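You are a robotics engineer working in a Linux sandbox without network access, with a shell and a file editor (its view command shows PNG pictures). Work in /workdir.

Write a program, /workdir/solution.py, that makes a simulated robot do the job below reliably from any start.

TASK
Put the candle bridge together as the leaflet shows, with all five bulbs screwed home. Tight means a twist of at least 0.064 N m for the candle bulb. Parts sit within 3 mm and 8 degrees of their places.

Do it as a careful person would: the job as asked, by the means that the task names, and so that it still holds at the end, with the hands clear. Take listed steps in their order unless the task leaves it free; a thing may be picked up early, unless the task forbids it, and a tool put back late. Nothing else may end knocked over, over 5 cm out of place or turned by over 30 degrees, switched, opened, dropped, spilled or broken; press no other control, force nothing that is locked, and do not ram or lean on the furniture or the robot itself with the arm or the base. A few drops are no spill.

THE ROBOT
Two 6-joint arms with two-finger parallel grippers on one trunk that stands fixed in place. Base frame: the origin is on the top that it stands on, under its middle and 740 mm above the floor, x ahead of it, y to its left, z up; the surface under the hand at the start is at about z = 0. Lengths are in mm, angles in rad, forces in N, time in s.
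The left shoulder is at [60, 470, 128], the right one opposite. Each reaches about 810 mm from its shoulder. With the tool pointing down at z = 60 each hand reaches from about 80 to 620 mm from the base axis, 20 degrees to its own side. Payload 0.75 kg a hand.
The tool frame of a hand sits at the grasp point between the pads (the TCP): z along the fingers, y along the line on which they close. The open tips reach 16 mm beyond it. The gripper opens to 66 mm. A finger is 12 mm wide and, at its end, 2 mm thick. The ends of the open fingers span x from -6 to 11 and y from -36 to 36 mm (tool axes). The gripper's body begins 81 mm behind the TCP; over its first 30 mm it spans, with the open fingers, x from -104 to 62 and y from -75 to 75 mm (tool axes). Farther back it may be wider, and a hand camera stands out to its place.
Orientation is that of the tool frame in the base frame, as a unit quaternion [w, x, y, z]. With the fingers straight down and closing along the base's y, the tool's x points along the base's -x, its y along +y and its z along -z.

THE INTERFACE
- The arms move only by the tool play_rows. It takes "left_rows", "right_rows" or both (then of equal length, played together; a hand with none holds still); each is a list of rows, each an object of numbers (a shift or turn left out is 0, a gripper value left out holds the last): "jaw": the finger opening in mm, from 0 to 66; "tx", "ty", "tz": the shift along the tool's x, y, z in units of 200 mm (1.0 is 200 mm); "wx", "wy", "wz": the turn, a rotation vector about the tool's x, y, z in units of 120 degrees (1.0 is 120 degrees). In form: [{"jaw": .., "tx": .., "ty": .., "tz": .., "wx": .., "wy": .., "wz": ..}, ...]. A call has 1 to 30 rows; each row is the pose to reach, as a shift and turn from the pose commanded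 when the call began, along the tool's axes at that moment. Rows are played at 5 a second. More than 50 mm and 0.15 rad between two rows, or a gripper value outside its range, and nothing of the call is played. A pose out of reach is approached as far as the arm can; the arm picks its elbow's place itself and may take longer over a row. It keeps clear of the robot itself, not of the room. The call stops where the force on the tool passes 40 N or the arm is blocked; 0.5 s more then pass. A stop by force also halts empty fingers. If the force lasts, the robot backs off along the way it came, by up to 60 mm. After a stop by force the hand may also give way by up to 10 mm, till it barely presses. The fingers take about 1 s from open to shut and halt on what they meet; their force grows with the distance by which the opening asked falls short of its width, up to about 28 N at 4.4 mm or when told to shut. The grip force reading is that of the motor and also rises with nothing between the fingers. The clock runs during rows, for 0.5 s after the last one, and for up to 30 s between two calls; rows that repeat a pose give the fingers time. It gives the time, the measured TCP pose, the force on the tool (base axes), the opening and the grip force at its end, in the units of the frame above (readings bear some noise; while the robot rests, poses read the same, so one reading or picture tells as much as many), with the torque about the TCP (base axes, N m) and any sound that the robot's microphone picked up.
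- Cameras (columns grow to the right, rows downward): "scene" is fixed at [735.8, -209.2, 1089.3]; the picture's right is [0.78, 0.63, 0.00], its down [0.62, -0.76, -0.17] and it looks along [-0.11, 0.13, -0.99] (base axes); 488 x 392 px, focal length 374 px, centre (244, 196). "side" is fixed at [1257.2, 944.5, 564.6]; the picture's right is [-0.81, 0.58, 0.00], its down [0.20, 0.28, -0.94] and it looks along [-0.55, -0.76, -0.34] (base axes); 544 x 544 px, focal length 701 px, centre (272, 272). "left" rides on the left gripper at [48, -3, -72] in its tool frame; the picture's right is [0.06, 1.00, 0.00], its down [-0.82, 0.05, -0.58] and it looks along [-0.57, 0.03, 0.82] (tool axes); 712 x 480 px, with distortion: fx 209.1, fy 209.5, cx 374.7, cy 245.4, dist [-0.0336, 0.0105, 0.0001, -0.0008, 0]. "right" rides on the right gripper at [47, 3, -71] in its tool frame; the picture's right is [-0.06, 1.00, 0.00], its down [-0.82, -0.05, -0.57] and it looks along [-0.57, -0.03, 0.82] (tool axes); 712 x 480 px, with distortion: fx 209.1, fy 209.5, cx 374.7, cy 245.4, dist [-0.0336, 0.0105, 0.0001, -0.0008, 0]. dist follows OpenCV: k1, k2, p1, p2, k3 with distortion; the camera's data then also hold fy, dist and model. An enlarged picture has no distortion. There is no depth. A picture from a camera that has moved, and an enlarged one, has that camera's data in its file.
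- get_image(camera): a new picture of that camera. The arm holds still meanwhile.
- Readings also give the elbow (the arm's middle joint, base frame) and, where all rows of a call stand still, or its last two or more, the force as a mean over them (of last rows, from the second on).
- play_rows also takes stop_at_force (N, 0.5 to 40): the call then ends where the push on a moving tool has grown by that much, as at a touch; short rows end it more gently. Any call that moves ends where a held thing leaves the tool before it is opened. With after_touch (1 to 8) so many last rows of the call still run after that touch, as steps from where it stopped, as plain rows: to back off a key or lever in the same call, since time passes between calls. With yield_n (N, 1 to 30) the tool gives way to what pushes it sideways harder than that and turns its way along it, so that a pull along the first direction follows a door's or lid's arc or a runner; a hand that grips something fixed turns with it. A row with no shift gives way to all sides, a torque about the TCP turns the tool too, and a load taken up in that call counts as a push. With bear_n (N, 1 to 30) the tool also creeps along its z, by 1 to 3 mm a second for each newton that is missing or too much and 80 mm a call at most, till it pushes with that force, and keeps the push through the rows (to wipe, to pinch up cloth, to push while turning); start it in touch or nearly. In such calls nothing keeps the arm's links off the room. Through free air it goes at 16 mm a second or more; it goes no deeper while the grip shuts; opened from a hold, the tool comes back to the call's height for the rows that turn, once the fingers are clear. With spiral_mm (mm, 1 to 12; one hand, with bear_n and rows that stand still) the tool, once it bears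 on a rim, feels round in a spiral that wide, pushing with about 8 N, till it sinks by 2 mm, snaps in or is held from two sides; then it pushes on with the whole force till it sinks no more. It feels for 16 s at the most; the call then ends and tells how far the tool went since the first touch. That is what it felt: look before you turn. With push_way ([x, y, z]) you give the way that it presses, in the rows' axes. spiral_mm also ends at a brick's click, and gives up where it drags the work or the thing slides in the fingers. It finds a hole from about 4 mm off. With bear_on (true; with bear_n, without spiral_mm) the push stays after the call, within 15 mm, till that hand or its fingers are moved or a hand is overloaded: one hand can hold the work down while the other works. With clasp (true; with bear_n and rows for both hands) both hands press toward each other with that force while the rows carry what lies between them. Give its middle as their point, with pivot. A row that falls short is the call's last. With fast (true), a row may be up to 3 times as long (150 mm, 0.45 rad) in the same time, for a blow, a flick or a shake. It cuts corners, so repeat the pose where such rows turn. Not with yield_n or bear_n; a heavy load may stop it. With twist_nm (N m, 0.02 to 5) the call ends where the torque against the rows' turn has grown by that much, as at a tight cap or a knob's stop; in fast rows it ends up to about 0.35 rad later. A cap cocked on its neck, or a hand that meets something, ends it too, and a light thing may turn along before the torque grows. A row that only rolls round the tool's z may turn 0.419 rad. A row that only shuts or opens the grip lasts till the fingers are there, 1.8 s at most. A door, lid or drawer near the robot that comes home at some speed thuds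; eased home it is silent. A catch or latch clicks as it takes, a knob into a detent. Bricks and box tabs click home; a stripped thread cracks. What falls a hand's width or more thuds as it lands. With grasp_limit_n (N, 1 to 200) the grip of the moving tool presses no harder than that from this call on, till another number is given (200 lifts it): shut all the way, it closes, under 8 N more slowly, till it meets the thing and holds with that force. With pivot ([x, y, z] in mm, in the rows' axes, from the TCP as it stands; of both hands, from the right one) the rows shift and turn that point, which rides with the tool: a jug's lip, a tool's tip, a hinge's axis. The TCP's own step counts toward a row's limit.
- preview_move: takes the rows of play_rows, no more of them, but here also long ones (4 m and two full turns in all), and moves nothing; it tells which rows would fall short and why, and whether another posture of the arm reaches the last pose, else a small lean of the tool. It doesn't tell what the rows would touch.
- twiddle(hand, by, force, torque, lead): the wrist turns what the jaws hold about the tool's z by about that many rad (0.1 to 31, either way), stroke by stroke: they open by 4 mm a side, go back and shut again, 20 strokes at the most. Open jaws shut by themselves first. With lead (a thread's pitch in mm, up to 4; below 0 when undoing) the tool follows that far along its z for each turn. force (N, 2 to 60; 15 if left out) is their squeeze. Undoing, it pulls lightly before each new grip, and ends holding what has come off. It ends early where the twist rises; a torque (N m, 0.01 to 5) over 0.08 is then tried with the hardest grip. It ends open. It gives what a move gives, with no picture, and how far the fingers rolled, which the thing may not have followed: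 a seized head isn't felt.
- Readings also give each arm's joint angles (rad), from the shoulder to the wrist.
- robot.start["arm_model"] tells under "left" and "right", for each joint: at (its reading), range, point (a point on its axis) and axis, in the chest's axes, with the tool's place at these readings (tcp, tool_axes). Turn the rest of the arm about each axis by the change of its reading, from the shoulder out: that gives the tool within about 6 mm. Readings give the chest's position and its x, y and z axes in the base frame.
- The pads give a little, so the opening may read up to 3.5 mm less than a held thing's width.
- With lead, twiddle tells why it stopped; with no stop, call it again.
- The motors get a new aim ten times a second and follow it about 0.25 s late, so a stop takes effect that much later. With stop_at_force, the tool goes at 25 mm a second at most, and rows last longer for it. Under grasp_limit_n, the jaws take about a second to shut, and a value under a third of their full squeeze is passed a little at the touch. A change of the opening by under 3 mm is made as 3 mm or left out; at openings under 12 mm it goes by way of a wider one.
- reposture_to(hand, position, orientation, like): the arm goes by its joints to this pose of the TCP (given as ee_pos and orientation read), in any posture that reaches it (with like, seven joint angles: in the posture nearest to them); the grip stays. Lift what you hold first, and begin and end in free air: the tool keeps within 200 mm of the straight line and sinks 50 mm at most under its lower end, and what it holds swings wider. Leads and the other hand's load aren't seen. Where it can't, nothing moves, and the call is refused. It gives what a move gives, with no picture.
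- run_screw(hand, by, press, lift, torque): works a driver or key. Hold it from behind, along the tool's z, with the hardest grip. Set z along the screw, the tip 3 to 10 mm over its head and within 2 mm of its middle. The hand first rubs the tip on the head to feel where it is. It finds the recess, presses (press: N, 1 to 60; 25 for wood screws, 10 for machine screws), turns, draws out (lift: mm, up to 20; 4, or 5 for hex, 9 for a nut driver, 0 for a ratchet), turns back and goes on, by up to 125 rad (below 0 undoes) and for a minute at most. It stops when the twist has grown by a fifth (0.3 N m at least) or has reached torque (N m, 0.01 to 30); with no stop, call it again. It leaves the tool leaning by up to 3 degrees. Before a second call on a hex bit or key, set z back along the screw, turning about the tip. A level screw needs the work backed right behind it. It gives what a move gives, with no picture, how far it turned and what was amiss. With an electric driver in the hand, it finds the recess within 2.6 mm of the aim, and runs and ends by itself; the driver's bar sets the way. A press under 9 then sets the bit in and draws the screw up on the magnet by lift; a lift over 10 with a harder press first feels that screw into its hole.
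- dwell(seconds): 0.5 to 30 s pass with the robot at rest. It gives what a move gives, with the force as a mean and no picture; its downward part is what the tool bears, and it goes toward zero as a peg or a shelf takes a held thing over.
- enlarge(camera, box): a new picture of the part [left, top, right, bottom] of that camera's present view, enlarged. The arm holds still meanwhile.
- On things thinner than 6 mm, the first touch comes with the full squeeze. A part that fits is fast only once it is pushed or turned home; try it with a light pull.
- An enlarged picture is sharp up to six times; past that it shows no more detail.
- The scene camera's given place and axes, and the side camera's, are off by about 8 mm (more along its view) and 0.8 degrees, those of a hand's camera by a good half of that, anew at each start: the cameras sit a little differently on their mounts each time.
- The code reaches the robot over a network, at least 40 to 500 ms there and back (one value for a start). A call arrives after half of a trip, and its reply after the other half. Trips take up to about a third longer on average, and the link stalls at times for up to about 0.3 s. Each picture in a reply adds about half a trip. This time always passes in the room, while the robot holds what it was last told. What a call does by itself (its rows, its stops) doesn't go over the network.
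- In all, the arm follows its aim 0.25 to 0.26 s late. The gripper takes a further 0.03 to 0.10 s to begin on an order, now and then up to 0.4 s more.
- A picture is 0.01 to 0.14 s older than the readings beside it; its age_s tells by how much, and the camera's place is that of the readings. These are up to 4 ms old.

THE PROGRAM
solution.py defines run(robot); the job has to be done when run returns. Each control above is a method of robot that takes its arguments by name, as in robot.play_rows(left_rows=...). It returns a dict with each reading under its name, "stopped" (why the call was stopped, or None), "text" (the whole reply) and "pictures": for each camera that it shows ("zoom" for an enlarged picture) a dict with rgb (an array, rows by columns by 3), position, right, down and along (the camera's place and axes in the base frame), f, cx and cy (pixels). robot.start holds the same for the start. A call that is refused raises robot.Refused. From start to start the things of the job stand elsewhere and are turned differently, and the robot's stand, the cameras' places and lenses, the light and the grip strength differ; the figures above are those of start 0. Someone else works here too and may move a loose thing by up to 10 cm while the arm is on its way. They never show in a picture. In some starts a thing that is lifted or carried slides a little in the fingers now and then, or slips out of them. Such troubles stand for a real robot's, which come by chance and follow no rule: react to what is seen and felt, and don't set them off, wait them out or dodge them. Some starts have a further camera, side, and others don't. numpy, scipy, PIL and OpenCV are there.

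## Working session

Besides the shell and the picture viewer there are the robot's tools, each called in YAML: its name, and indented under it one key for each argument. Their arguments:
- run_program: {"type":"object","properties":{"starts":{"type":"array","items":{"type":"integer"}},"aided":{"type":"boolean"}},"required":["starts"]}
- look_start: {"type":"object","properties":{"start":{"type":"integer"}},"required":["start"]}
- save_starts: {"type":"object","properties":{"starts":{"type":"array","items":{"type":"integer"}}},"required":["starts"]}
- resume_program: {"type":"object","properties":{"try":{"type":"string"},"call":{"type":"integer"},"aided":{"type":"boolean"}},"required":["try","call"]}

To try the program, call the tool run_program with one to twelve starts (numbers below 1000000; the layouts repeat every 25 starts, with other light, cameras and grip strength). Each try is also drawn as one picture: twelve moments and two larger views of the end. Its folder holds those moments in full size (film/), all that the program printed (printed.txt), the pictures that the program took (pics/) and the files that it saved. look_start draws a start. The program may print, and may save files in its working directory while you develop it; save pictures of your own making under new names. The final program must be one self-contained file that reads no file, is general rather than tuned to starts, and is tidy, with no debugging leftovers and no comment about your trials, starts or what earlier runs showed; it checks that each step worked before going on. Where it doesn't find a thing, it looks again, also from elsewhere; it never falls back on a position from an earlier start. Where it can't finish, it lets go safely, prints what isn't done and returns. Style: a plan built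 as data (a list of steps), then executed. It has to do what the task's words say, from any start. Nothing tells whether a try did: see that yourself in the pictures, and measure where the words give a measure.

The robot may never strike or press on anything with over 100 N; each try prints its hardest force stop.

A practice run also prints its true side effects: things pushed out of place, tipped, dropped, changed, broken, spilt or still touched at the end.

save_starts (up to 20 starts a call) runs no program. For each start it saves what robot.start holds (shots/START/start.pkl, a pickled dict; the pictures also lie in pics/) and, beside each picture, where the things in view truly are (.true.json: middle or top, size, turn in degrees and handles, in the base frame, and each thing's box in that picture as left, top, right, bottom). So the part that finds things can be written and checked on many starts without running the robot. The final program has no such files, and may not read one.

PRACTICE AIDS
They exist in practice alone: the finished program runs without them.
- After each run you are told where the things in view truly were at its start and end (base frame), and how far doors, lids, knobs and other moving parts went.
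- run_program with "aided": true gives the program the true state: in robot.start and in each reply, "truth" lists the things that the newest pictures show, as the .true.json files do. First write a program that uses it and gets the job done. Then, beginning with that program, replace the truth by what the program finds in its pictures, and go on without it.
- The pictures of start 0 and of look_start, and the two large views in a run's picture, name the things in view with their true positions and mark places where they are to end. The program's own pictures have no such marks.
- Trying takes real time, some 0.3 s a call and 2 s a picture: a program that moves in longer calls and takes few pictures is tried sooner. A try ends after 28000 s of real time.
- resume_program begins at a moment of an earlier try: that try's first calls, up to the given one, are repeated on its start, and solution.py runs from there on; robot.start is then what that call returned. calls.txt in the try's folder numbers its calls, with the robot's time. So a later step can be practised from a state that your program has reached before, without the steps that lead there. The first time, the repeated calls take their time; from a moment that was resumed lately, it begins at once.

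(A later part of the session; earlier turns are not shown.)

```bash
cd /workdir; cat src/f_parts.py
```

```text
# ---------------------------------------------------------------- finding the loose parts

# Colours are binned by log(red / green), log(blue / green) and log(green).
COLOUR_LOW, COLOUR_STEP = np.float32([-1.4, -2.2, 2.4]), np.float32([0.04, 0.05, 0.16])
COLOUR_BINS = (64, 52, 21)
# Each paint's shades from dark to light in those terms, and how far it strays from them.
SHADES = {
    WHITE: ([(0.22, -0.36, 4.3), (0.1, -0.2, 5.0), (0.04, -0.1, 5.35), (0, -0.02, 5.55)], (0.05, 0.07, 0.2)),
    BRASS: ([(0.8, -1.0, 3.3), (0.48, -1.45, 4.3), (0.27, -1.15, 4.95), (0.12, -0.75, 5.4), (0, -0.2, 5.55)],
            (0.11, 0.25, 0.2)),
    GREEN: ([(-0.5, -0.75, 3.3), (-0.9, -0.87, 4.0), (-0.65, -0.6, 4.8)], (0.25, 0.16, 0.3)),
    GLASS: ([(0.22, -0.75, 4.5), (0.13, -0.63, 5.13), (0.02, -0.35, 5.5)], (0.06, 0.1, 0.2)),
    DARK: ([(0.1, -0.35, 2.8), (0.15, -0.4, 3.6), (0.1, -0.3, 4.5)], (0.15, 0.18, 0.3)),
    WOOD: ([(0.25, -0.55, 4.3), (0.12, -0.35, 5.3)], (0.12, 0.16, 0.3)),
}
SEED_PAINTS = {'tree': GREEN, 'cup': BRASS, 'sleeve': WHITE, 'bulb': GLASS}
TABLE, RACK, STAND, BASE, BRASSWORK = range(5)


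def colour_bins(rgb):
    r, g, b = np.moveaxis(np.log(rgb + 6), -1, 0)
    cells = ((np.stack([r - g, b - g, g], -1) - COLOUR_LOW) / COLOUR_STEP).astype(np.int16)
    return np.ravel_multi_index(np.moveaxis(cells, -1, 0), COLOUR_BINS, mode='clip')


def paint_density(shades, stray):
    cells = (np.indices(COLOUR_BINS).reshape(3, -1).T + 0.5) * COLOUR_STEP + COLOUR_LOW
    line = np.vstack([np.linspace(a, b, 5) for a, b in zip(shades, shades[1:])])
    density = sum(np.exp(-0.5 * (((cells - shade) / stray) ** 2).sum(1)) for shade in line)
    return (density / density.sum()).astype(np.float32)


DENSITIES = {paint: paint_density(*shades) for paint, shades in SHADES.items()}


class Terrain:
    """The height and the kind of the surface over each millimetre of the table, with the fixtures alone."""

    LOW, SIZE = np.array([0.0, -800.0]), (900, 1600)

    def __init__(self, fixtures):
        self.heights, self.labels = np.zeros(self.SIZE, np.int16), np.zeros(self.SIZE, np.uint8)
        for name, label in (('rack', RACK), ('stand', STAND), ('bridge', BASE)):
            for shape, T in placed(FIXTURES[name], fixtures[name]):
                if isinstance(shape, Block) or shape is POST:
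                    corners = apply(T, shape.corners)
                    rim = cv2.convexHull(np.int32((corners[:, :2] - self.LOW)[:, ::-1] * 16 - 8))
                    cv2.fillConvexPoly(self.heights, rim, round(corners[:, 2].max()), shift=4)
                    cv2.fillConvexPoly(self.labels, rim, BRASSWORK if shape is POST else label, shift=4)
        self.least, self.most = cv2.erode(self.heights, np.ones((7, 7))), cv2.dilate(self.heights, np.ones((5, 5)))

    def cells(self, X):
        i = np.clip(X[..., 0] - self.LOW[0], 0, self.SIZE[0] - 1).astype(np.int32)
        return i * self.SIZE[1] + np.clip(X[..., 1] - self.LOW[1], 0, self.SIZE[1] - 1).astype(np.int32)

    def cast(self, eye, rays):
        """Where falling rays first meet the surface, and its kind there."""
        slope = rays / np.minimum(rays[..., 2:], -0.05)
        z = np.zeros(rays.shape[:-1], np.float32)
        for level in np.r_[2:24:2, 24:160:4]:
            z[self.heights.take(self.cells(eye + slope * (level - eye[2]))) >= level] = level
        X = eye + slope * (z[..., None] - eye[2])
        return X, self.labels.take(self.cells(X))


class Stencil:
    """Points on a shape's outline and on its face as seen from each angle to its axis, from its middle."""

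    STEP, EDGES, SPOTS = 7.5 * DEG, 48, 40

    def __init__(self, shape, crispness):
        skin = shape.skin(1.5)
        points, tangents, paints, weights = [], [], [], []
        for angle in np.arange(25) * self.STEP:
            towards = np.array([np.sin(angle), 0, np.cos(angle)])
            eye = shape.centre + 500 * towards
            edge = shape.outline(eye, 1.0)
            lengths = np.linalg.norm(np.cross(unit(edge[:, 3:6]), towards), axis=1)
            areas = np.maximum(skin[:, 3:6] @ towards, 0) * ~shape.hides(eye, skin[:, :3] + 0.4 * skin[:, 3:6]) * 1.5 ** 2
            edge, face = (rows[np.searchsorted(np.cumsum(w), (np.arange(n) + 0.5) / n * w.sum())]
                          for rows, w, n in ((edge, lengths, self.EDGES), (skin, areas, self.SPOTS)))
            points.append(np.vstack([edge[:, :3], face[:, :3], edge[:, :3] + unit(edge[:, 3:6])]) - shape.centre)
            paints.append(face[:, 6].astype(int))
            weights.append(np.r_[np.full(self.EDGES, lengths.sum() / self.EDGES / 8 * crispness),
                                 np.full(self.SPOTS, areas.sum() / self.SPOTS / 40 / crispness)])
        self.points, self.paints, self.weights = np.float32(points), np.array(paints), np.float32(weights)
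        outer = shape.skin(4.0)
        outer = outer[(outer[:, :2] * outer[:, 3:5]).sum(1) > 0]
        self.hull = np.float32(np.vstack([shape.corners, outer[:, :3]]) - shape.centre)

    def resting_height(self, terrain, heights, centres, axes):
        """The height of the middle when the shape is let down onto the terrain without turning."""
        X = self.hull @ np.swapaxes(axis_pose(centres, axes, -UP)[:, :3, :3], 1, 2).astype(np.float32)
        return (heights.take(terrain.cells(X + np.float32(centres[:, None]))) - X[..., 2]).max(1)


STENCILS = {kind: Stencil(shape, 0.65 if kind == 'tree' else 1) for kind, shape in SHAPES.items()}


class Part:
    """A part: T is its pose, with z along its axis; spot is the place on the bridge that it is in, if any."""

    def __init__(self, kind, T, score=0.0):
        self.kind, self.shape, self.T, self.score = kind, SHAPES[kind], T, score
        self.share, self.spot, self.failures, self.doubts = 1.0, None, 0, 0
        self.exact = self.seated = self.checked = self.tight = False

    @property
    def centre(self):
        return apply(self.T, self.shape.centre)

    @property
    def axis(self):
        return self.T[:3, 2]

    @property
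    def solid(self):
        return self.shape, self.T

    def lift_onto(self, terrain, eye):
        """One picture tells depth poorly: a part that seems slightly sunk is drawn towards the eye until it rests."""
        centre, axis = self.centre, self.axis
        if self.kind in ('cup', 'sleeve') and abs(axis[2]) > np.cos(6 * DEG):
            axis = UP * np.sign(axis[2])
        sunk = STENCILS[self.kind].resting_height(terrain, terrain.least, centre[None], axis[None])[0] - centre[2]
        if 0 < sunk < 5:
            centre = centre + (eye - centre) * sunk / (eye[2] - centre[2])
        self.T = axis_pose(centre - axis * self.shape.centre[2], axis)


def directions(tilt, bearing):
    return np.stack(np.broadcast_arrays(np.sin(tilt) * np.cos(bearing), np.sin(tilt) * np.sin(bearing), np.cos(tilt)), -1)


SLANTS = np.array([(tilt / 180 * np.pi, 2 * np.pi * k / n) for tilt, n in
                   ((0, 1), (20, 10), (36, 16), (52, 22), (70, 26), (90, 32), (110, 24), (145, 12), (180, 1))
                   for k in range(n)])
STEEPEST = {'tree': 120 * DEG, 'cup': np.pi, 'sleeve': np.pi / 2, 'bulb': 120 * DEG}


class Evidence:
    """For each pixel of a view, how much its colour and its edges speak for a part rather than for what is known."""

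    def __init__(self, view, terrain, fixtures, screens):
        self.view, self.terrain = view, terrain
        size = (view.width, view.height)
        rays = view.rays(np.moveaxis(np.mgrid[:view.height:3, :view.width:3][::-1], 0, -1) + 1)
        X, labels = terrain.cast(view.eye, rays)
        blind = hidden(screens, view.eye, X.reshape(-1, 3)).reshape(labels.shape) | (unit(rays)[..., 2] > -0.15)
        self.places = X
        self.floor, labels, blind = (cv2.resize(a, None, fx=3, fy=3, interpolation=cv2.INTER_NEAREST)[:size[1], :size[0]]
                                     for a in (np.float32(X[..., 2]), labels, np.uint8(blind)))
        self.floor = cv2.erode(self.floor, np.ones((3, 3)))
        self.sharp = np.zeros((16, view.height, view.width), np.float32)
        self.edges, self.colours = self.sharp[:8], self.sharp[8:]
        self.edges[:] = np.clip(directed_edges(view.blurred(0.6)) / 0.24 - 1, -0.5, 1.3)
        self.explain_edges(fixtures)
        busy = cv2.morphologyEx(np.uint8(self.edges.max(0) > 1), cv2.MORPH_CLOSE, np.ones((29, 29)))
        bins, plain = colour_bins(view.blurred(0.6)), (blind == 0) & (busy == 0)
        usual = np.zeros(bins.shape, np.float32)
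        for label in (TABLE, RACK, STAND, BASE):
            counts = np.bincount(bins[plain & (labels == label)], minlength=np.prod(COLOUR_BINS))
            density = gaussian_filter(np.float32(counts.reshape(COLOUR_BINS)), (0.8, 0.8, 1.5)) / (counts.sum() + 50)
            near = cv2.dilate(np.uint8(labels == label), np.ones((7, 7))) > 0
            usual = np.maximum(usual, density.take(bins) * near)
        for paint, density in DENSITIES.items():
            rival = DENSITIES[{WHITE: GLASS, GLASS: WHITE}.get(paint, paint)] * (paint in (WHITE, GLASS))
            self.colours[paint] = np.clip(np.log((density + 1e-5).take(bins) / (usual + (0.2 * rival + 4e-5).take(bins)))
                                          / 2.5, -0.7, 1)
        posts = cv2.dilate(np.uint8(labels == BRASSWORK), np.ones((7, 7))) > 0
        self.colours[:, posts] = np.minimum(self.colours[:, posts], 0)
        self.blind = blind > 0
        self.sharp[:, self.blind] = 0
        self.broad = np.empty_like(self.sharp)
        for k, layer in enumerate(self.sharp):
            self.broad[k] = cv2.GaussianBlur(cv2.dilate(layer, np.ones((4, 4))) - 0.15 if k < 8 else layer, (0, 0), 1)

    def cover(self, solids, grown):
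        mask = np.zeros((self.view.height, self.view.width), np.uint8)
        for shape, T in solids:
            if apply(inverse(self.view.T), T[:3, 3])[2] > 60:
                uv = np.clip(self.view.project(apply(T, shape.corners)), -2000, 4000)
                cv2.fillConvexPoly(mask, cv2.convexHull(np.int32(uv * 16)), 1, shift=4)
        return cv2.dilate(mask, np.ones((2 * grown + 1,) * 2))

    def explain_edges(self, solids):
        outline = Outline(self.view, solids, spacing=2.0)
        u, v = np.round(outline.uv).astype(int).T
        marks = np.zeros(self.edges.shape, np.uint8)
        for step in (-1, 0, 1):
            marks[(direction_bins(outline.normal) + step) % 8, v, u] = 1
        for edges, mark in zip(self.edges, marks):
            np.minimum(edges, -0.1, out=edges, where=cv2.dilate(mark, np.ones((5, 5))) > 0)

    def explain(self, parts):
        mask = self.cover([part.solid for part in parts], 1) > 0
        for maps in (self.sharp, self.broad):
            maps[:, mask] = -0.15

    def samples(self, kind, centres, axes):
        """For parts at some poses: the stencil's points in the picture, their heights, their layers and weights."""
        view, stencil, n = self.view, STENCILS[kind], Stencil.EDGES
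        towards = unit(view.eye - centres)
        k = np.round(np.arccos(np.clip((towards * axes).sum(1), -1, 1)) / Stencil.STEP).astype(int)
        T = axis_pose(centres, axes, towards)
        M = np.concatenate([(inverse(view.T) @ T)[:, :3], T[:, 2:3]], 1).astype(np.float32)
        X = stencil.points[k] @ np.swapaxes(M[..., :3], 1, 2) + M[:, None, :, 3]
        uv = X[..., :2] / np.maximum(X[..., 2:3], 1) * np.float32(view.f) + np.float32(view.middle + 0.5)
        bins = direction_bins((uv[:, -n:] - uv[:, :n])[..., ::-1] * np.float32([1, -1]))
        return uv[:, :-n], X[:, :-n, 3], np.c_[bins, 8 + stencil.paints[k]], stencil.weights[k]

    def pixels(self, uv):
        u, v = np.clip(uv[..., 0], 0, self.view.width - 1), np.clip(uv[..., 1], 0, self.view.height - 1)
        return v.astype(np.int32) * self.view.width + u.astype(np.int32)

    def scores(self, kind, centres, axes):
        """The evidence for a part at each of some poses, and the most that it could be."""
        uv, z, layers, weights = self.samples(kind, centres, axes)
        pixels = self.pixels(uv)
        shown = self.view.contains(uv, 1) & (z > self.floor.take(pixels) - 3) & ~self.blind.take(pixels)
        seen = np.where(shown, self.sharp.take(pixels + layers * self.blind.size), -0.1)
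        return (seen * weights).sum(1), (shown * weights).sum(1)

    def sweep(self, kind, centres, axes, reach):
        """For parts at some poses, the shift in the picture that suits each best, and the rough evidence there."""
        uv, _, layers, weights = self.samples(kind, centres, axes)
        steps = np.arange(-(reach // 3), reach // 3 + 1, dtype=np.int32) * 3
        shifts = np.array([(u, v) for u in steps for v in steps if u * u + v * v <= reach ** 2 + 1])
        places = (self.pixels(uv) + layers * self.blind.size)[:, None, ::2] + (shifts @ (1, self.view.width))[:, None]
        rough = (self.broad.take(places, mode='clip') @ weights[:, ::2, None])[..., 0] * 2
        return shifts[rough.argmax(1)], rough.max(1)

    def seeds(self, kind, around, radius):
        scale = self.view.f / dist(around, self.view.eye)
        strength = cv2.GaussianBlur(np.maximum(self.colours[SEED_PAINTS[kind]], -0.1), (0, 0),
                                    SHAPES[kind].r * 0.55 * scale)
        width = 2 * int(8 * scale) + 1
        v, u = np.nonzero((strength >= cv2.dilate(strength, np.ones((width, width)))) & (strength > 0.12))
        order = np.argsort(-strength[v, u])
        X = self.places[v[order] // 3, u[order] // 3]
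        return X[np.linalg.norm((X - around)[:, :2], axis=1) < radius][:14]

    def best_at(self, kind, seed):
        """The part of a kind that best suits what is seen about a point of the terrain: standing, lying or leaning."""
        rng, shape, stencil = np.random.default_rng(0), SHAPES[kind], STENCILS[kind]
        ray = (seed - self.view.eye) / (seed[2] - self.view.eye[2])

        def middles(guesses):
            rise = guesses[..., 4] + np.abs(np.cos(guesses[..., 2])) * shape.centre[2] + np.abs(np.sin(guesses[..., 2])) * shape.r
            return seed + guesses[..., :3] * (1, 1, 0) + ray * (rise - seed[2])[..., None]

        def scores(guesses):
            flat = guesses.reshape(-1, 5)
            return self.scores(kind, middles(flat), directions(flat[:, 2], flat[:, 3]))[0].reshape(guesses.shape[:-1])

        slants = SLANTS[SLANTS[:, 0] <= STEEPEST[kind]]
        tilts, guesses = slants[:, 0], np.c_[0 * slants, slants, np.full(len(slants), seed[2])]
        centres, reach = middles(guesses), shape.radius * 0.85 * self.view.f / dist(seed, self.view.eye)
        shifts, rough = self.sweep(kind, centres, directions(*slants.T), int(reach))
        guesses[:, :2] = (self.view.on_level(self.view.project(centres) + shifts, centres[:, 2:]) - centres)[:, :2]
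        if rough.max() < 2:
            return None
        levels = np.unique(self.terrain.heights.take(self.terrain.cells(seed + rng.normal(size=(40, 3)) * 14)))[:3]
        starts, freedom = [], []
        for among, count, free in ((tilts == 0, 1, (0, 0)), (tilts == np.pi, 1, (0, 0)), (tilts == np.pi / 2, 2, (0, 1)),
                                   (np.sin(tilts) > 0.01, 4, (1, 1))):
            for _ in range(count):
                k = np.argmax(np.where(among, rough, -np.inf))
                if among.any() and rough[k] > 0.3 * rough.max():
                    starts += [np.r_[guesses[k, :4], level] for level in levels]
                    freedom += [(1, 1, 0.05 * free[0], 0.06 * free[1], 0)] * len(levels)
                among = among & (directions(*slants.T) @ directions(*slants[k]) < 0.85)
        guesses, freedom = np.array(starts), np.array(freedom)
        for scatter in (2.2, 2.0, 1.6, 1.2, 0.9, 0.6):
            tried = guesses[:, None] + np.vstack([np.zeros(5), rng.normal(size=(30, 5))]) * freedom[:, None] * scatter
            guesses = tried[np.arange(len(tried)), scores(tried).argmax(1)]
        centres, (tilts, bearings), leaning = middles(guesses), guesses[:, 2:4].T, freedom[:, 2] > 0
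        lowest, highest = (stencil.resting_height(self.terrain, heights, centres, directions(tilts, bearings))
                           for heights in (self.terrain.least, self.terrain.most))
        centres += ray * (np.clip(np.clip(centres[:, 2], lowest, highest) - centres[:, 2], -8, 8) * leaning)[:, None]
        rests = [stencil.resting_height(self.terrain, self.terrain.least, centres, directions(tilts + k * 0.1, bearings))
                 for k in range(-2, 3)]
        highest = stencil.resting_height(self.terrain, self.terrain.most, centres, directions(tilts, bearings))
        wobble = np.maximum(np.maximum(rests[1] - rests[0], rests[3] - rests[4]), 0) * leaning
        sunk = np.maximum(rests[2] - centres[:, 2] - 1.5, 0)
        afloat = np.where(leaning, centres[:, 2] - highest - 1,
                          guesses[:, 4] - self.terrain.most.take(self.terrain.cells(centres)))
        doubt = np.minimum(0.15 * wobble + 0.03 * sunk + 0.04 * np.maximum(afloat, 0), 0.45)
        doubt += 0.07 * leaning + 0.05 * (tilts > 2.2)
        worth = self.scores(kind, centres, directions(tilts, bearings))[0] * (1 - doubt) - 3 * doubt
        k = np.argmax(worth)
        axis = directions(tilts[k], bearings[k])
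        axis *= -1 if kind == 'sleeve' and axis[2] < 0 else 1
        return Part(kind, axis_pose(centres[k] - axis * shape.centre[2], axis), worth[k])

    def rate(self, part):
        score, most = self.scores(part.kind, part.centre[None], part.axis[None])
        return float(score[0]), float(most[0])

    def shows(self, part, others):
        """Whether most of a part would be in sight."""
        X = apply(part.T, STENCILS[part.kind].hull[::7] + part.shape.centre)
        uv = self.view.project(X)
        pixels = self.pixels(uv)
        shown = self.view.contains(uv) & ~self.blind.take(pixels) & (X[:, 2] > self.floor.take(pixels) - 3)
        return (shown & ~hidden([other.solid for other in others], self.view.eye, X)).mean() > 0.6

    def best_near(self, part):
        """A part that is known but for a small shift."""
        shifts = np.array(list(itertools.product(np.arange(-2.4, 2.5, 0.8), np.arange(-2.4, 2.5, 0.8), [0])))
        score = self.scores(part.kind, part.centre + shifts, np.tile(part.axis, (len(shifts), 1)))[0]
        return Part(part.kind, shifted(part.T, shifts[np.argmax(score)]), score.max() + 4.0)

    def find(self, around, radius, likely=()):
        """The parts within a radius, the plainest first; each one takes its evidence away from the others."""
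        found, rivals = [], [self.best_near(part) for part in likely]
        for again in (False, True):
            rivals += [self.best_at(kind, seed) for kind in SHAPES for seed in self.seeds(kind, around, radius + 15)
                       if not again or any(dist(seed, part.centre) < 70 for part in found)]
            rivals = [part for part in rivals if part]
            most = {part: self.rate(part)[1] + 3 for part in rivals}
            while rivals:
                best = max(rivals, key=lambda part: part.score / most[part] ** 0.6)
                rivals.remove(best)
                best.share = best.score / most[best]
                if best.score < 4 or best.share < 0.2:
                    continue
                near = [part for part in rivals if dist(part.centre, best.centre) < 90]
                before = [self.rate(part)[0] for part in near]
                self.explain([best])
                found.append(best)
                for part, old in zip(near, before):
                    part.score += self.rate(part)[0] - old
        return found
```

```bash
cd /workdir; cat src/c_vision.py src/e_scene.py
```

```text
# ---------------------------------------------------------------- pictures and edge fitting

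def ramp(x, low, high):
    return np.clip((x - low) / (high - low), 0, 1)


def paint_likeness(rgb):
    """For white-balanced colours: how well each one suits each paint, from 0 to 1."""
    r, g, b = (rgb[..., k] + 6 for k in range(3))
    light, warm, yellow = (r + g + b) / 3, g / r, b / g
    red = ramp(warm, 0.72, 0.45) * ramp(yellow, 0.55, 0.8)
    return np.stack([
        red,
        ramp(b / r, 0.62, 0.4) * ramp(yellow, 0.9, 0.65) * ramp(warm, 0.25, 0.4),
        ramp(g / np.maximum(r, b), 1.1, 1.35),
        ramp(b / r, 0.65, 0.8) * ramp(warm, 1.25, 1.1) * ramp(light, 40, 80),
        ramp(yellow, 0.92, 0.78) * ramp(warm, 0.6, 0.72) * ramp(light, 40, 70),
        ramp(b / r, 0.9, 0.78) * ramp(warm, 0.45, 0.55),
        ramp(light, 70, 35),
        np.full(r.shape, 0.7, np.float32)], -1)


def directed_edges(rgb):
    """Edge strength from 0 to 1 for eight directions of the normal."""
    tone = np.sqrt(rgb + 8)
    gx, gy = (cv2.Sobel(tone, -1, *d, scale=1 / 8) for d in ((1, 0), (0, 1)))
    xx, xy, yy = (gx * gx).sum(-1), (gx * gy).sum(-1), (gy * gy).sum(-1)
    total = xx + yy + 1e-6
    around = cv2.blur(np.sqrt(total), (7, 7))
    ridge = np.maximum(np.sqrt(total) - 0.6 * around, 0)
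    strength = ridge / (ridge + 0.3 + 0.5 * around)
    edges = np.empty((8,) + total.shape, np.float32)
    for k in range(8):
        c, s = float(np.cos(k * np.pi / 8)), float(np.sin(k * np.pi / 8))
        edges[k] = strength * np.square(np.square((c * c * xx + 2 * c * s * xy + s * s * yy) / total))
    return edges


def direction_bins(normal):
    return np.round(np.arctan2(normal[..., 1], normal[..., 0]) * 8 / np.pi).astype(int) % 8


class View:
    """A picture without distortion, with the pose of its camera (x right, y down, z along)."""

    def __init__(self, pixels, f, middle, T, balance=(1, 1, 1)):
        self.pixels, self.f, self.middle, self.T = pixels, f, np.asarray(middle, float), T
        self.height, self.width = pixels.shape[:2]
        self.balance, self.blurs, self.maps = np.float32(balance), {}, {}

    @property
    def rgb(self):
        clipped = ramp(self.pixels.min(-1, keepdims=True).astype(np.float32), 235, 255)
        return self.pixels * (self.balance + (1 - self.balance) * clipped)

    def part(self, low, high, shrink=1.0):
        """The part of the view between two corners, shrunk."""
        size = np.array([self.width, self.height])
        low = np.clip(low, 0, size - 16 * shrink).astype(int)
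        high = np.clip(high, low + 16 * shrink, size).astype(int)
        pixels = self.pixels[low[1]:high[1], low[0]:high[0]]
        if shrink > 1:
            pixels = cv2.resize(pixels, None, fx=1 / shrink, fy=1 / shrink, interpolation=cv2.INTER_AREA)
        return View(pixels, self.f / shrink, (self.middle - low + 0.5) / shrink - 0.5, self.T, self.balance)

    def around(self, X, radius, finest=0.0):
        """The part of the view that shows a ball about a point, with pixels no finer than so many mm."""
        scale = self.f / max(apply(inverse(self.T), X)[2], 30)
        uv, reach = self.project(X), radius * scale * 1.15 + 8
        return self.part(uv - reach, uv + reach, max(1.0, scale * finest))

    def shrunk(self, shrink):
        return self.part(np.zeros(2), np.array([self.width, self.height]), shrink)

    @property
    def eye(self):
        return self.T[:3, 3]

    def project(self, X):
        local = apply(inverse(self.T), X)
        return local[..., :2] / np.maximum(local[..., 2:], 1e-3) * self.f + self.middle

    def rays(self, uv):
        xy = (np.asarray(uv, float) - self.middle) / self.f
        return np.concatenate([xy, np.ones(xy.shape[:-1] + (1,))], -1) @ self.T[:3, :3].T

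    def on_level(self, uv, z):
        rays = self.rays(uv)
        return self.eye + rays * ((z - self.eye[2]) / rays[..., 2:])

    def contains(self, uv, margin=3):
        return (uv >= margin).all(-1) & (uv[..., 0] < self.width - margin) & (uv[..., 1] < self.height - margin)

    def slopes(self, X):
        """How the picture of each point moves as the point does: N x 2 x 3."""
        local = apply(inverse(self.T), X)
        J = np.zeros((len(X), 2, 3))
        J[:, 0, 0] = J[:, 1, 1] = 1
        J[:, :, 2] = -local[:, :2] / local[:, 2:]
        return J * (self.f / local[:, 2])[:, None, None] @ self.T[:3, :3].T

    def blurred(self, sigma):
        if sigma not in self.blurs:
            self.blurs[sigma] = cv2.GaussianBlur(self.rgb, (0, 0), sigma)
        return self.blurs[sigma]

    def edge_maps(self, shrink):
        """Edge strength in eight directions, and paint likeness, on a picture shrunk by a whole number."""
        if shrink not in self.maps:
            h, w = self.height // shrink, self.width // shrink
            small = cv2.resize(self.rgb[:h * shrink, :w * shrink], (w, h), interpolation=cv2.INTER_AREA)
            small = cv2.GaussianBlur(small, (0, 0), 0.6)
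            self.maps[shrink] = directed_edges(small), paint_likeness(small)
        return self.maps[shrink]


def camera_pose(picture):
    u, _, vt = np.linalg.svd(np.c_[picture['right'], picture['down'], picture['along']])
    return pose(u @ vt, picture['position'])


def view_of(picture, T=None, balance=(1, 1, 1)):
    middle = np.array([picture['cx'], picture['cy']]) - 0.5
    return View(picture['rgb'], picture['f'], middle, camera_pose(picture) if T is None else T, balance)


def grey_balance(view, screens=()):
    """Factors that make the table top, the commonest greyish thing in the workplace, plain grey."""
    X = np.mgrid[200:660:5, -550:550:5, 0:1].reshape(3, -1).T + 0.5
    uv = view.project(X[~hidden(screens, view.eye, X)])
    u, v = uv[view.contains(uv)].astype(int).T
    rgb = view.pixels[v, u] + 1.0
    light = rgb.mean(1)
    tint = rgb / light[:, None]
    centre = np.ones(3)
    for reach in (0.2, 0.1, 0.05):
        near = (np.abs(tint - centre).max(1) < reach) & (light > 60) & (rgb.max(1) < 250)
        if near.sum() > 50:
            centre = np.median(tint[near], axis=0)
    return np.float32(1 / centre)


class Outline:
    """The edges of some solids that a view shows, as points with normals in the picture."""

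    def __init__(self, view, solids, screens=(), spacing=6.0):
        rows = [np.zeros((0, 12))]
        for k, (shape, T) in enumerate(solids):
            eye = apply(inverse(T), view.eye)
            distance = max(dist(eye, shape.centre) - shape.radius / 2, 60)
            uv = view.project(apply(T, shape.centre))
            if distance > 2 * shape.radius and not view.contains(uv, -3 * view.f * shape.radius / distance):
                continue
            edge = shape.outline(eye, spacing * distance / view.f)
            number = 27 * k + isinstance(shape, Block) * (edge[:, 6:9] + 1) @ (9, 3, 1)
            edge = np.c_[apply(T, edge[:, :3]), edge[:, 3:], number, np.full(len(edge), shape.SLACK)]
            edge[:, 3:6], edge[:, 6:9] = edge[:, 3:6] @ T[:3, :3].T, edge[:, 6:9] @ T[:3, :3].T
            edge = edge[view.contains(view.project(edge[:, :3]), 5)]
            others = [s for j, s in enumerate(solids) if j != k]
            rows.append(edge[~hidden(others + list(screens), view.eye, edge[:, :3])])
        rows = np.vstack(rows)
        self.view, self.X, self.paint, self.number, self.slack = view, rows[:, :3], rows[:, 9].astype(int), *rows[:, 10:].T
        self.uv, self.slopes = view.project(self.X), view.slopes(self.X)
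        along = unit(np.einsum('nij,nj->ni', self.slopes, rows[:, 3:6]))
        normal = np.c_[-along[:, 1], along[:, 0]]
        outward = np.einsum('ni,nij,nj->n', normal, self.slopes, rows[:, 6:9])
        self.normal = normal * np.where(outward < 0, -1, 1)[:, None]

    def motion(self, about):
        """How each point moves in the picture with a twist of the solids about a point: N x 2 x 6."""
        return np.concatenate([self.slopes, np.cross((self.X - about)[:, None], self.slopes)], 2)

    def leeway(self):
        """How far each point moves across its edge in the picture as each edge takes up its slack: N x edges."""
        pixels = self.slack * self.view.f / np.linalg.norm(self.X - self.view.eye, axis=1)
        return pixels[:, None] * (self.number[:, None] == np.unique(self.number))

    def scores(self, shifts, shrink):
        """How well the outline lies on edges, for each of some guesses (guesses x N x 2 shifts in pixels)."""
        edges, paints = self.view.edge_maps(shrink)
        h, w = edges.shape[1:]
        uv = (self.uv + shifts + 0.5) / shrink
        bins = direction_bins(self.normal)
        inner = uv - 1.5 * self.normal
        u, v = np.clip(uv[..., 0], 0, w - 1).astype(int), np.clip(uv[..., 1], 0, h - 1).astype(int)
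        iu, iv = np.clip(inner[..., 0], 0, w - 1).astype(int), np.clip(inner[..., 1], 0, h - 1).astype(int)
        return (edges[bins, v, u] * (0.25 + 0.75 * paints[iv, iu, self.paint])).mean(-1)

    def edges_near(self, reach, blur):
        """Edge candidates along each normal: their offsets in pixels and their worth (0 where there is none)."""
        side = int(np.ceil(2 * blur))
        steps = np.arange(-reach - side, reach + side + 1, dtype=np.float32)
        along = np.c_[-self.normal[:, 1], self.normal[:, 0]]
        strip = 0
        for slide in (-1.5, 0, 1.5):
            at = (self.uv + slide * along)[:, None] + steps[:, None] * self.normal[:, None]
            strip = strip + cv2.remap(self.view.blurred(blur), at.astype(np.float32), None, cv2.INTER_LINEAR,
                                      borderMode=cv2.BORDER_REPLICATE) / 3
        n = 2 * reach + 1
        slope = np.linalg.norm(strip[:, 2:] - strip[:, :-2], axis=-1) / 2
        before, here, after = (slope[:, side - 1 + k:side - 1 + k + n] for k in (-1, 0, 1))
        offsets = steps[side:side + n] + np.clip((after - before) / (2 * (2 * here - before - after) + 1e-6), -0.5, 0.5)
        inner, outer = strip[:, :n], strip[:, 2 * side:]
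        contrast = np.linalg.norm(np.sqrt(inner + 8) - np.sqrt(outer + 8), axis=-1)
        likeness = paint_likeness(inner)[np.arange(len(strip)), :, self.paint]
        worth = contrast ** 2 / (contrast ** 2 + 0.6) * (0.25 + 0.75 * likeness)
        worth *= np.sqrt(here / (here.max(1, keepdims=True) + 1e-6))
        return offsets, worth * ((here >= before) & (here > after))


class Fit:
    """A twist (about a point) that lays solids onto their edges, with its covariance.

    Of count edge points in sight, a share was found; least is that share for the worst-supported direction."""

    def __init__(self, twist, about, cov, count=0, found=0.0, least=0.0):
        self.twist, self.about, self.cov, self.count, self.found, self.least = twist, about, cov, count, found, least

    def moved(self, T):
        return nudged(T, self.twist, self.about)


def spread_of(shift, angle):
    """Twist directions scaled by their uncertainty, as columns; each argument is one number or three."""
    scale = np.r_[np.broadcast_to(shift, 3), np.broadcast_to(angle, 3)]
    return np.diag(scale)[:, scale > 0]


def search_edges(outline, about, spread, finest=1):
    """The best twist within the spread, by a coarse-to-fine random search."""
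    rng = np.random.default_rng(0)
    motion = outline.motion(about) @ spread
    n = spread.shape[1]
    flat = motion.reshape(-1, n)
    sizes, axes = np.linalg.eigh(flat.T @ flat / len(motion))
    sizes = np.sqrt(np.maximum(sizes, 1e-9))
    motion = (motion @ axes).astype(np.float32)
    size = np.sqrt(np.prod(np.ptp(outline.uv, axis=0) + 1))
    shrink = int(np.clip(min(sizes.max() / 2, size / 14), finest, 8))
    guesses = rng.normal(size=(900, n)) * np.minimum(1, sizes / shrink) * 1.2
    guesses[0] = 0
    while True:
        for scatter in (1.0, 0.5):
            score = outline.scores(np.einsum('nik,gk->gni', motion, guesses.astype(np.float32)), shrink)
            order = np.argsort(-score * np.exp(-0.012 * (guesses ** 2).sum(1)))[:24]
            best, guesses = guesses[order], np.repeat(guesses[order], 12, 0)
            guesses += rng.normal(size=guesses.shape) * np.minimum(0.6, scatter * shrink / sizes)
            guesses[::12] = best
        if shrink <= finest:
            return spread @ axes @ best[0]
        shrink = max(finest, shrink // 2)


def fit_edges(view, solids, about, spread, screens=(), search=True, blur=1.0, coarse=2):
    """Fit solids, as one rigid body, to a view; spread holds the uncertain twists as columns."""
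    twist, n = np.zeros(6), spread.shape[1]
    nothing = Fit(twist, about, spread @ spread.T)
    if search:
        outline = Outline(view, solids, screens, 10.0)
        if len(outline.X) < 8:
            return nothing
        twist = search_edges(outline, about, spread, coarse)
    z = np.linalg.lstsq(spread, twist, rcond=None)[0]
    for reach, widths in ((7, (3.0, 2.0, 1.5)), (4, (1.4, 1.0, 0.8, 0.8))):
        outline = Outline(view, [(shape, nudged(T, spread @ z, about)) for shape, T in solids], screens, 7.0)
        if len(outline.X) < 8:
            return nothing
        rigid = np.einsum('ni,nik->nk', outline.normal, outline.motion(about + (spread @ z)[:3])) @ spread
        J, (offsets, worth) = np.c_[rigid, outline.leeway()], outline.edges_near(reach, blur)
        step = np.zeros(J.shape[1])
        for width in np.array(widths) * max(1.0, blur):
            share = worth * np.exp(-0.5 * ((offsets - (J @ step)[:, None]) / width) ** 2)
            total = share.sum(1)
            aim = (share * offsets).sum(1) / (total + 1e-9)
            found = total / (total + 0.12)
            information = J.T @ (J * found[:, None]) / width ** 2 + np.eye(len(step))
            step = np.linalg.solve(information, J.T @ (found * aim) / width ** 2 - np.r_[z, 0 * step[n:]])
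        z = z + step[:n]
    least = np.linalg.eigvals(np.linalg.solve(rigid.T @ rigid / width ** 2 + np.eye(n), information[:n, :n])).real.min()
    return Fit(spread @ z, about, spread @ np.linalg.inv(information)[:n, :n] @ spread.T, len(found), found.mean(), least)


# ---------------------------------------------------------------- finding the bridge, the boards and the leaflet

FLAT = spread_of((1, 1, 0), (0, 0, 0.01))


def scene_mosaic(robot, T, zoom=4):
    """The scene camera's view, with enlarged tiles wherever it shows the workplace."""
    picture = robot.get_image(camera='scene')['pictures']['scene']
    view, tile = view_of(picture, T), np.array(picture['rgb'].shape[1::-1])
    uv = view.project(np.mgrid[180:760:25, -620:620:25, 0:61:60].reshape(3, -1).T)
    pixels = cv2.resize(picture['rgb'], None, fx=zoom, fy=zoom, interpolation=cv2.INTER_CUBIC)
    for corner in np.unique((uv[view.contains(uv, 0)] * zoom // tile).astype(int), axis=0) * tile:
        (left, top), (right, bottom) = corner, corner + tile
        box = [int(x // zoom) for x in (left, top, right, bottom)]
        pixels[top:bottom, left:right] = robot.enlarge(camera='scene', box=box)['pictures']['zoom']['rgb']
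    return View(pixels, view.f * zoom, (view.middle + 0.5) * zoom - 0.5, view.T, grey_balance(view))


def find_face(view, likeness, face, around, reach):
    """The level pose, within a reach about a point, at which a flat face best covers what the likeness map marks."""
    corner, sides = face[0], face[1:] - face[0]
    sizes = np.linalg.norm(sides, axis=1)
    t = np.linspace(0.06, 0.94, 8)

    def ring(inset):
        low, high = inset / sizes, 1 - inset / sizes
        shares = [(a, b) for a in (low[0], high[0]) for b in t] + [(a, b) for b in (low[1], high[1]) for a in t]
        return corner + np.array(shares) @ sides

    def scores(guesses, inset, blurred):
        X = np.vstack([ring(inset), ring(-inset)]) @ np.swapaxes(rot_z(guesses[:, 2]), 1, 2)
        uv = view.project(X + guesses[:, None] * (1, 1, 0)).astype(np.float32)
        seen = cv2.remap(blurred, uv, None, cv2.INTER_LINEAR, borderValue=0.5)
        return seen[:, :32].mean(1) - 0.7 * seen[:, 32:].mean(1)

    steps = np.array([16, 16, 6 * DEG])
    guesses = np.array(list(itertools.product(*(np.arange(-r, r + 1e-6, s) for r, s in zip((*reach, 30 * DEG), steps)))))
    guesses[:, :2] += around
    for inset in (16, 10, 6, 6):
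        blurred = cv2.GaussianBlur(likeness, (0, 0), inset * view.f / view.eye[2] / 2)
        best = guesses[np.argmax(scores(guesses, inset, blurred))]
        steps = steps / 2
        guesses = best + steps * np.array(list(itertools.product(range(-2, 3), repeat=3)))
    return pose(rot_z(best[2]), (best[0], best[1], 0))


def top_face(solid):
    """A corner and its two neighbours on the broad upper face of a block."""
    block, T = solid
    k = int(np.argmin(block.half))
    corners = block.corners[block.corners[:, k] == block.high[k]]
    return apply(T, corners[:3])


def fit_fixture(view, name, T, spread, screens=(), search=True):
    solids = placed(FIXTURES[name], T)
    crop = view.around(apply(solids[0][1], solids[0][0].centre), solids[0][0].radius + 40, 1.5 if search else 0.7)
    fit = fit_edges(crop, solids, T[:3, 3].copy(), spread, screens, search, coarse=1)
    return fit.moved(T), fit


def level_pose(T):
    return pose(rot_z(np.arctan2(T[1, 0], T[0, 0])), T[:3, 3] * (1, 1, 0))


def find_fixtures(view, level_camera):
    """Poses of the bridge, the boards and the leaflet; the camera's height and tilt can be put right by the bridge."""
    small = view.shrunk(4)
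    r, g, b = np.moveaxis(small.blurred(0.8) + 6, -1, 0)
    red = ramp(g / r, 0.6, 0.45) * ramp(b / g, 0.6, 0.75)
    warm = ramp(r / b, 1.03, 1.07) * ramp(r, 50, 80)
    T = find_face(small, red, top_face(BRIDGE[0]), (470, 0), (180, 260))
    fits = [fit_fixture(view, 'bridge', T @ pose(rot_z(a)), spread_of((10, 6, 10), 0.02)) for a in (0, np.pi)]
    T = max(fits, key=lambda pair: pair[1].found)[0]
    T, fit = fit_fixture(view, 'bridge', T, spread_of(5, 0.01), search=False)
    if fit.found < 0.4:
        return None
    if level_camera:
        view.T = small.T = level_pose(T) @ inverse(T) @ view.T
    else:
        T = fit_fixture(view, 'bridge', level_pose(T), FLAT * 3)[0]
    found = {'bridge': level_pose(T)}
    boards = [find_face(small, warm * (1 - red), top_face(FIXTURES['stand'][0]), T[:2, 3] + (40, side * 340), (150, 130))
              for side in (-1, 1)]
    warmth = [np.median(cv2.remap(r / b, small.project(apply(B, STAND_HOLES['tree']) + (0, 25, 0))[None]
                                  .astype(np.float32), None, cv2.INTER_LINEAR)) for B in boards]
    for name, B in zip(('rack', 'stand'), boards if warmth[0] > warmth[1] else boards[::-1]):
        fits = [fit_fixture(view, name, B @ pose(rot_z(a)), FLAT * 5) for a in (0, np.pi)]
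        found[name] = fit_fixture(view, name, max(fits, key=lambda pair: pair[1].found)[0], FLAT * 2, search=False)[0]
    L = find_face(small, warm, top_face(FIXTURES['leaflet'][0]), T[:2, 3] - (190, 0), (120, 200))
    found['leaflet'] = fit_fixture(view, 'leaflet', L, FLAT * 5)[0]
    found['edge'] = pose(p=(table_edge(small, T[0, 3] + 90), 0, 0))
    return found


def table_edge(view, start):
    """How far ahead the table top ends, going out from a place on it."""
    X = np.moveaxis(np.mgrid[start:900:2, -150:151:10, 0:1][..., 0], 0, -1)
    light = cv2.remap(view.blurred(0.6).mean(-1), view.project(X).astype(np.float32), None, cv2.INTER_LINEAR)
    light = np.median(light, 1)
    return X[np.argmax(np.r_[light[:-1] < 0.78 * np.median(light[:30]), True]), 0, 0]
```

```bash
cd /workdir; cat runs/031_start10/printed.txt | cut -c1-400 | head -40; for s in 8 9 11; do echo == $s; grep PRINT runs/031_start$s/log.txt | cut -c1-160; done
```

```text
360 ! put a cup in place 3: the grip on a cup reads 0.0 mm
442 ! put a cup in place 1: a cup is not where it was
1180 END cpu72 seated [4, 5, 5, 5] checked 19 tight 5
== 8
 444  662 PRINT Trouble while trying to put a cup in place 4: a cup is not where it was
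 537  801 PRINT Trouble while trying to put a cup in place 3: the fingers do not get round a cup
 545  811 PRINT Trouble while trying to put a cup in place 3: the fingers do not get round a cup
 547  813 PRINT Trouble while trying to put a cup in place 3: a cup is not where it was
 652  937 PRINT SEARCH cup
1528 2525 PRINT END cpu93 seated [4, 5, 5, 5] checked 19 tight 5
== 9
 237  319 PRINT Trouble while trying to put a tree in place 3: the tree does not go in
 891 1098 PRINT Trouble while trying to put a bulb in place 1: the bulb is not seen in the hand
1383 2070 PRINT END cpu78 seated [4, 5, 5, 5] checked 19 tight 5
== 11
 357  506 PRINT Trouble while trying to put a cup in place 4: the right arm was stopped: stopped in row 6 (right hand): the held thing left the tool; the comman
1390 2138 PRINT END cpu83 seated [4, 5, 5, 5] checked 19 tight 5
```

```bash
cd /workdir; W=200 dev/L 031_start10 1085 1130
```

```text
1085 1654 grip 0 16.5 Tq [0.1, 0.06, 0.11] F [6.2, -8.0, -0.5]
1086 1655 REPLY stopped in row 4 (left hand): the torque grew by the amount asked; the commanded pose is now the measured one []
1086 1655 before opening Tq [0.07, 0.04, -0.16] F [0.9, -0.7, -0.3]
1087 1656 grip 32 32.2 Tq [-0.06, 0.02, -0.08] F [-5.1, 8.3, -3.0]
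1087 1656 turned 0.24 of 2.86 True off [0.1 2. 0.2]
1089 1658 settle [-0.1 -0.2 -1. ] calls 1
1090 1658 bridge n628 f0.84 l0.67 [ 0.2 -0.2 -0.4] [-0.2 0.2 0. ]
1090 1658 bulb_depth bulb n118 f0.83 l0.77 [-0.3 -0.6 -0.3] 0.9
1090 1658 depth 9.91 [400. 36.2 132.4]
1091 1660 TAKE left bulb [392.3 210.8 9.2] tilt90 h23/78r3 jaw25 > bridge[-20 165] 5.8 cpu68
1093 1666 update [('bulb', [391, 211, 9], 90, 0.83)]
1093 1666 pinpoint bulb n70 f0.81 l0.69 [ 0.6 -0.2 -0.5] 2.0 [392.4 210.9 8.7] tilt88
1095 1668 pinpoint bulb n150 f0.78 l0.63 [-0.3 0.1 -0.4] 1.1 [392. 211. 9.2] tilt89
1102 1675 ease 17.4/0.8/2/0 11.9/0.5/1/2 7.3/0.1/1/0 1.8/0.5/2/0 -0.2/0.4/2/1 -0.4/0.8/0/1 miss [-0.5 0.6 -0.3] F [-0.7, 0.9, 0.8]
1103 1677 grip 0 16.5 Tq [0.07, -0.08, 0.05] F [-0.8, -1.0, 0.5]
1105 1678 check_grip bulb n137 f0.77 l0.66 [ 0.6 0.2 -0.4] 0.3
1105 1678 INSERT bulb bridge[-20 165] h22/78 jaw32 q [-0.4 0.8 1.2 -1.3 1.9 2.1]
1107 1685 check_grip bulb n81 f0.69 l0.60 [-0.4 -0.1 -0.1] 1.1
1107 1685 bridge n358 f0.75 l0.62 [ 0.5 -2. 0.1] [-0.2 0.2 0.3]
1109 1688 check_grip bulb n99 f0.73 l0.59 [-0.1 -0. 0. ] 0.3
1109 1688 bridge n200 f0.72 l0.52 [-0.2 1.4 -0.1] [-0.2 0.1 -0.1]
1118 1697 ease 10.6/0.7/1/2 8.0/0.8/2/2 6.1/0.7/1/1 4.4/0.8/2/2 1.8/0.7/2/2 0.8/0.9/2/0 -1.2/1.6/1/0 -1.3/1.7/1/1 miss [ 1.7 0.2 -1.3] F [1.1, -1.5, 1.0]
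1119 1697 check_grip bulb n84 f0.68 l0.43 [ 0.3 0.4 -0.3] 0.8
1119 1697 let go, foot off rest [ 0.4 2. -0.9] F [1.1, -1.5, 1.0]
1119 1697 before opening Tq [0.02, 0.1, -0.1] F [1.1, -1.5, 1.0]
1120 1698 grip 32 32.5 Tq [0.01, 0.01, -0.03] F [0.2, 0.1, 0.2]
1122 1700 bridge n171 f0.74 l0.63 [-1. 1.1 -0.5] [-0.3 -0.2 -0.1]
1122 1700 check_seats bulb n102 f0.79 l0.70 [ 1.1 0.9 -0. ] 0.4
1122 1700 seats [('bulb', True, 0)]
1122 1700 SCREW bridge[-20 165]
1122 1700 stroke left h18/0 from -243 arc 328
1125 1712 bridge n226 f0.80 l0.56 [-0.4 2. -1.1] [ 0.1 -0.1 -0.3]
1125 1712 bulb_depth bulb n72 f0.78 l0.63 [ 0.2 -0.1 1. ] 0.2
1125 1712 depth 3.20 [399.9 118.4 107.7]
1126 1714 settle [-0.2 0.3 -0.7] calls 1
1127 1714 bridge n250 f0.80 l0.44 [-0.3 1.5 -1. ] [ 0.2 0.1 -0.3]
1127 1714 bulb_depth bulb n114 f0.79 l0.71 [-0.1 0.1 -0.4] 0.7
1127 1714 depth 3.56 [400. 117.9 107.8]
```

```bash
cd /workdir; sed -n '1090,1094p' runs/031_start10/calls.txt | cut -c1-400; ls runs/031_start10 | head -20; ls runs/031_start10/film; W=180 dev/L 031_start10 340 365;  W=180 dev/L 031_start10 436 447
```

```text
1090 1658.8 s enlarge
1091 1660.8 s play_rows
1092 1666.2 s play_rows
1093 1666.2 s enlarge
1094 1668.4 s play_rows
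calls.txt
film
film.png
log.txt
pics
printed.txt
solution.py
views.pkl
00_0s.png
01_54s.png
02_112s.png
03_179s.png
04_286s.png
05_441s.png
06_675s.png
07_815s.png
08_1006s.png
09_1242s.png
10_1531s.png
11_1844s.png
 345 470 ease 47.8/0.5/3/0 37.7/0.6/2/1 28.0/0.7/2/0 18.8/0.6/2/1 8.9/0.7/3/1 0.2/0.7/2/0 -0.2/0.5/1/1 miss [ 0.4 -0.2 -0.2] F [-0.2, -1.2, 1.0]
 345 470 let go, foot off rest [ 0.8 -0.2 3.1] F [-0.2, -1.2, 1.0]
 345 470 before opening Tq [-0.08, 0.06, 0.06] F [-0.2, -1.2, 1.0]
 346 471 grip 50 50.2 Tq [-0.01, 0.01, -0.01] F [1.7, 2.6, 0.9]
 348 473 bridge n1109 f0.78 l0.63 [ 0.5 -0.1 -0.4] [-0.1 0. 0. ]
 348 473 check_seats cup n136 f0.77 l0.66 [0.3 0.9 1.2] 1.0
 348 473 seats [('cup', True, 0)]
 348 473 TAKE right cup [ 538. -346.6 17.8] tilt0 h9/12 jaw50 > bridge[-20 0] 2.2 cpu27
 350 479 update [('cup', [538, -347, 17], 0, 0.53)]
 350 479 pinpoint cup n119 f0.73 l0.67 [ 0.6 0.2 -0.8] 1.8 [ 539.1 -347.8 17. ] tilt1
 352 480 pinpoint cup n296 f0.80 l0.75 [-0.3 0. 0.2] 0.1 [ 538.8 -347.8 17.3] tilt0
 359 488 ease 15.7/0.8/1/1 11.5/1.0/1/1 6.5/1.0/1/0 1.4/1.2/2/0 0.0/1.1/1/0 -0.4/0.9/0/3 miss [-0.4 -0.8 -0.4] F [-3.2, 0.2, 0.4]
 360 490 grip 0 0.0 Tq [-0.07, 0.02, 0.07] F [-2.0, -0.7, 0.8]
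 360 490 PRINT Trouble while trying to put a cup in place 3: the grip on a cup reads 0.0 mm
 360 490 before opening Tq [-0.07, 0.02, 0.07] F [-2.0, -0.7, 0.8]
 361 491 grip 10 9.9 Tq [0.06, 0.03, -0.02] F [-1.5, -0.2, 0.3]
 361 491 TAKE right cup [ 419. -370.2 17.8] tilt0 h9/12 jaw50 > bridge[-20 0] 2.2 cpu28
 363 495 update [('sleeve', [472, -394, 41], 0, 0.75), ('cup', [418, -370, 17], 0, 0.56), ('cup', [356, -366, 17], 0, 0.6)]
 363 495 pinpoint cup n120 f0.71 l0.60 [ 0.4 -0.1 -0.5] 1.0 [ 418.9 -370.4 17.3] tilt0
 365 496 pinpoint cup n294 f0.82 l0.77 [-0.1 0.2 -0.3] 0.3 [ 418.8 -370.1 17.1] tilt0
 437 573 ease 47.7/1.3/1/1 37.5/0.9/2/0 29.0/1.0/2/1 18.2/0.6/1/0 9.5/0.3/2/1 0.3/0.2/3/1 -1.1/0.7/0/1 miss [-0.6 -0.3 -1.1] F [-1.6, -0.5, -0.7]
 437 573 let go, foot off rest [-0.3 -0.6 2.5] F [-1.6, -0.5, -0.7]
 437 573 before opening Tq [0.0, -0.03, -0.01] F [-1.6, -0.5, -0.7]
 438 574 grip 50 49.9 Tq [0.02, -0.07, -0.02] F [-2.3, -1.3, -1.1]
 440 576 bridge n818 f0.79 l0.72 [ 0.1 -0.2 -0. ] [-0. -0.1 0.1]
 440 576 check_seats cup n103 f0.84 l0.73 [-0.7 0.1 1.2] 0.2
 440 576 seats [('cup', True, 0)]
 440 576 TAKE right cup [ 538.8 -347.8 17.3] tilt0 h9/0 jaw50 > bridge[ -20 -165] 2.2 cpu31
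 442 581 update [('cup', [587, -332, 17], 0, 0.51)]
 442 581 PRINT Trouble while trying to put a cup in place 1: a cup is not where it was
 442 581 TAKE right cup [ 587.6 -332.4 17.8] tilt0 h9/0 jaw50 > bridge[ -20 -165] 2.2 cpu32
 444 583 update [('cup', [588, -332, 18], 4, 0.49)]
 444 583 pinpoint cup n99 f0.71 l0.59 [ 0.2 0. -2.4] 4.0 [ 588.6 -332.3 15.9] tilt0
 446 585 pinpoint cup n290 f0.83 l0.77 [-0.4 -0.3 -0.1] 0.2 [ 587.8 -332.7 17. ] tilt0
```

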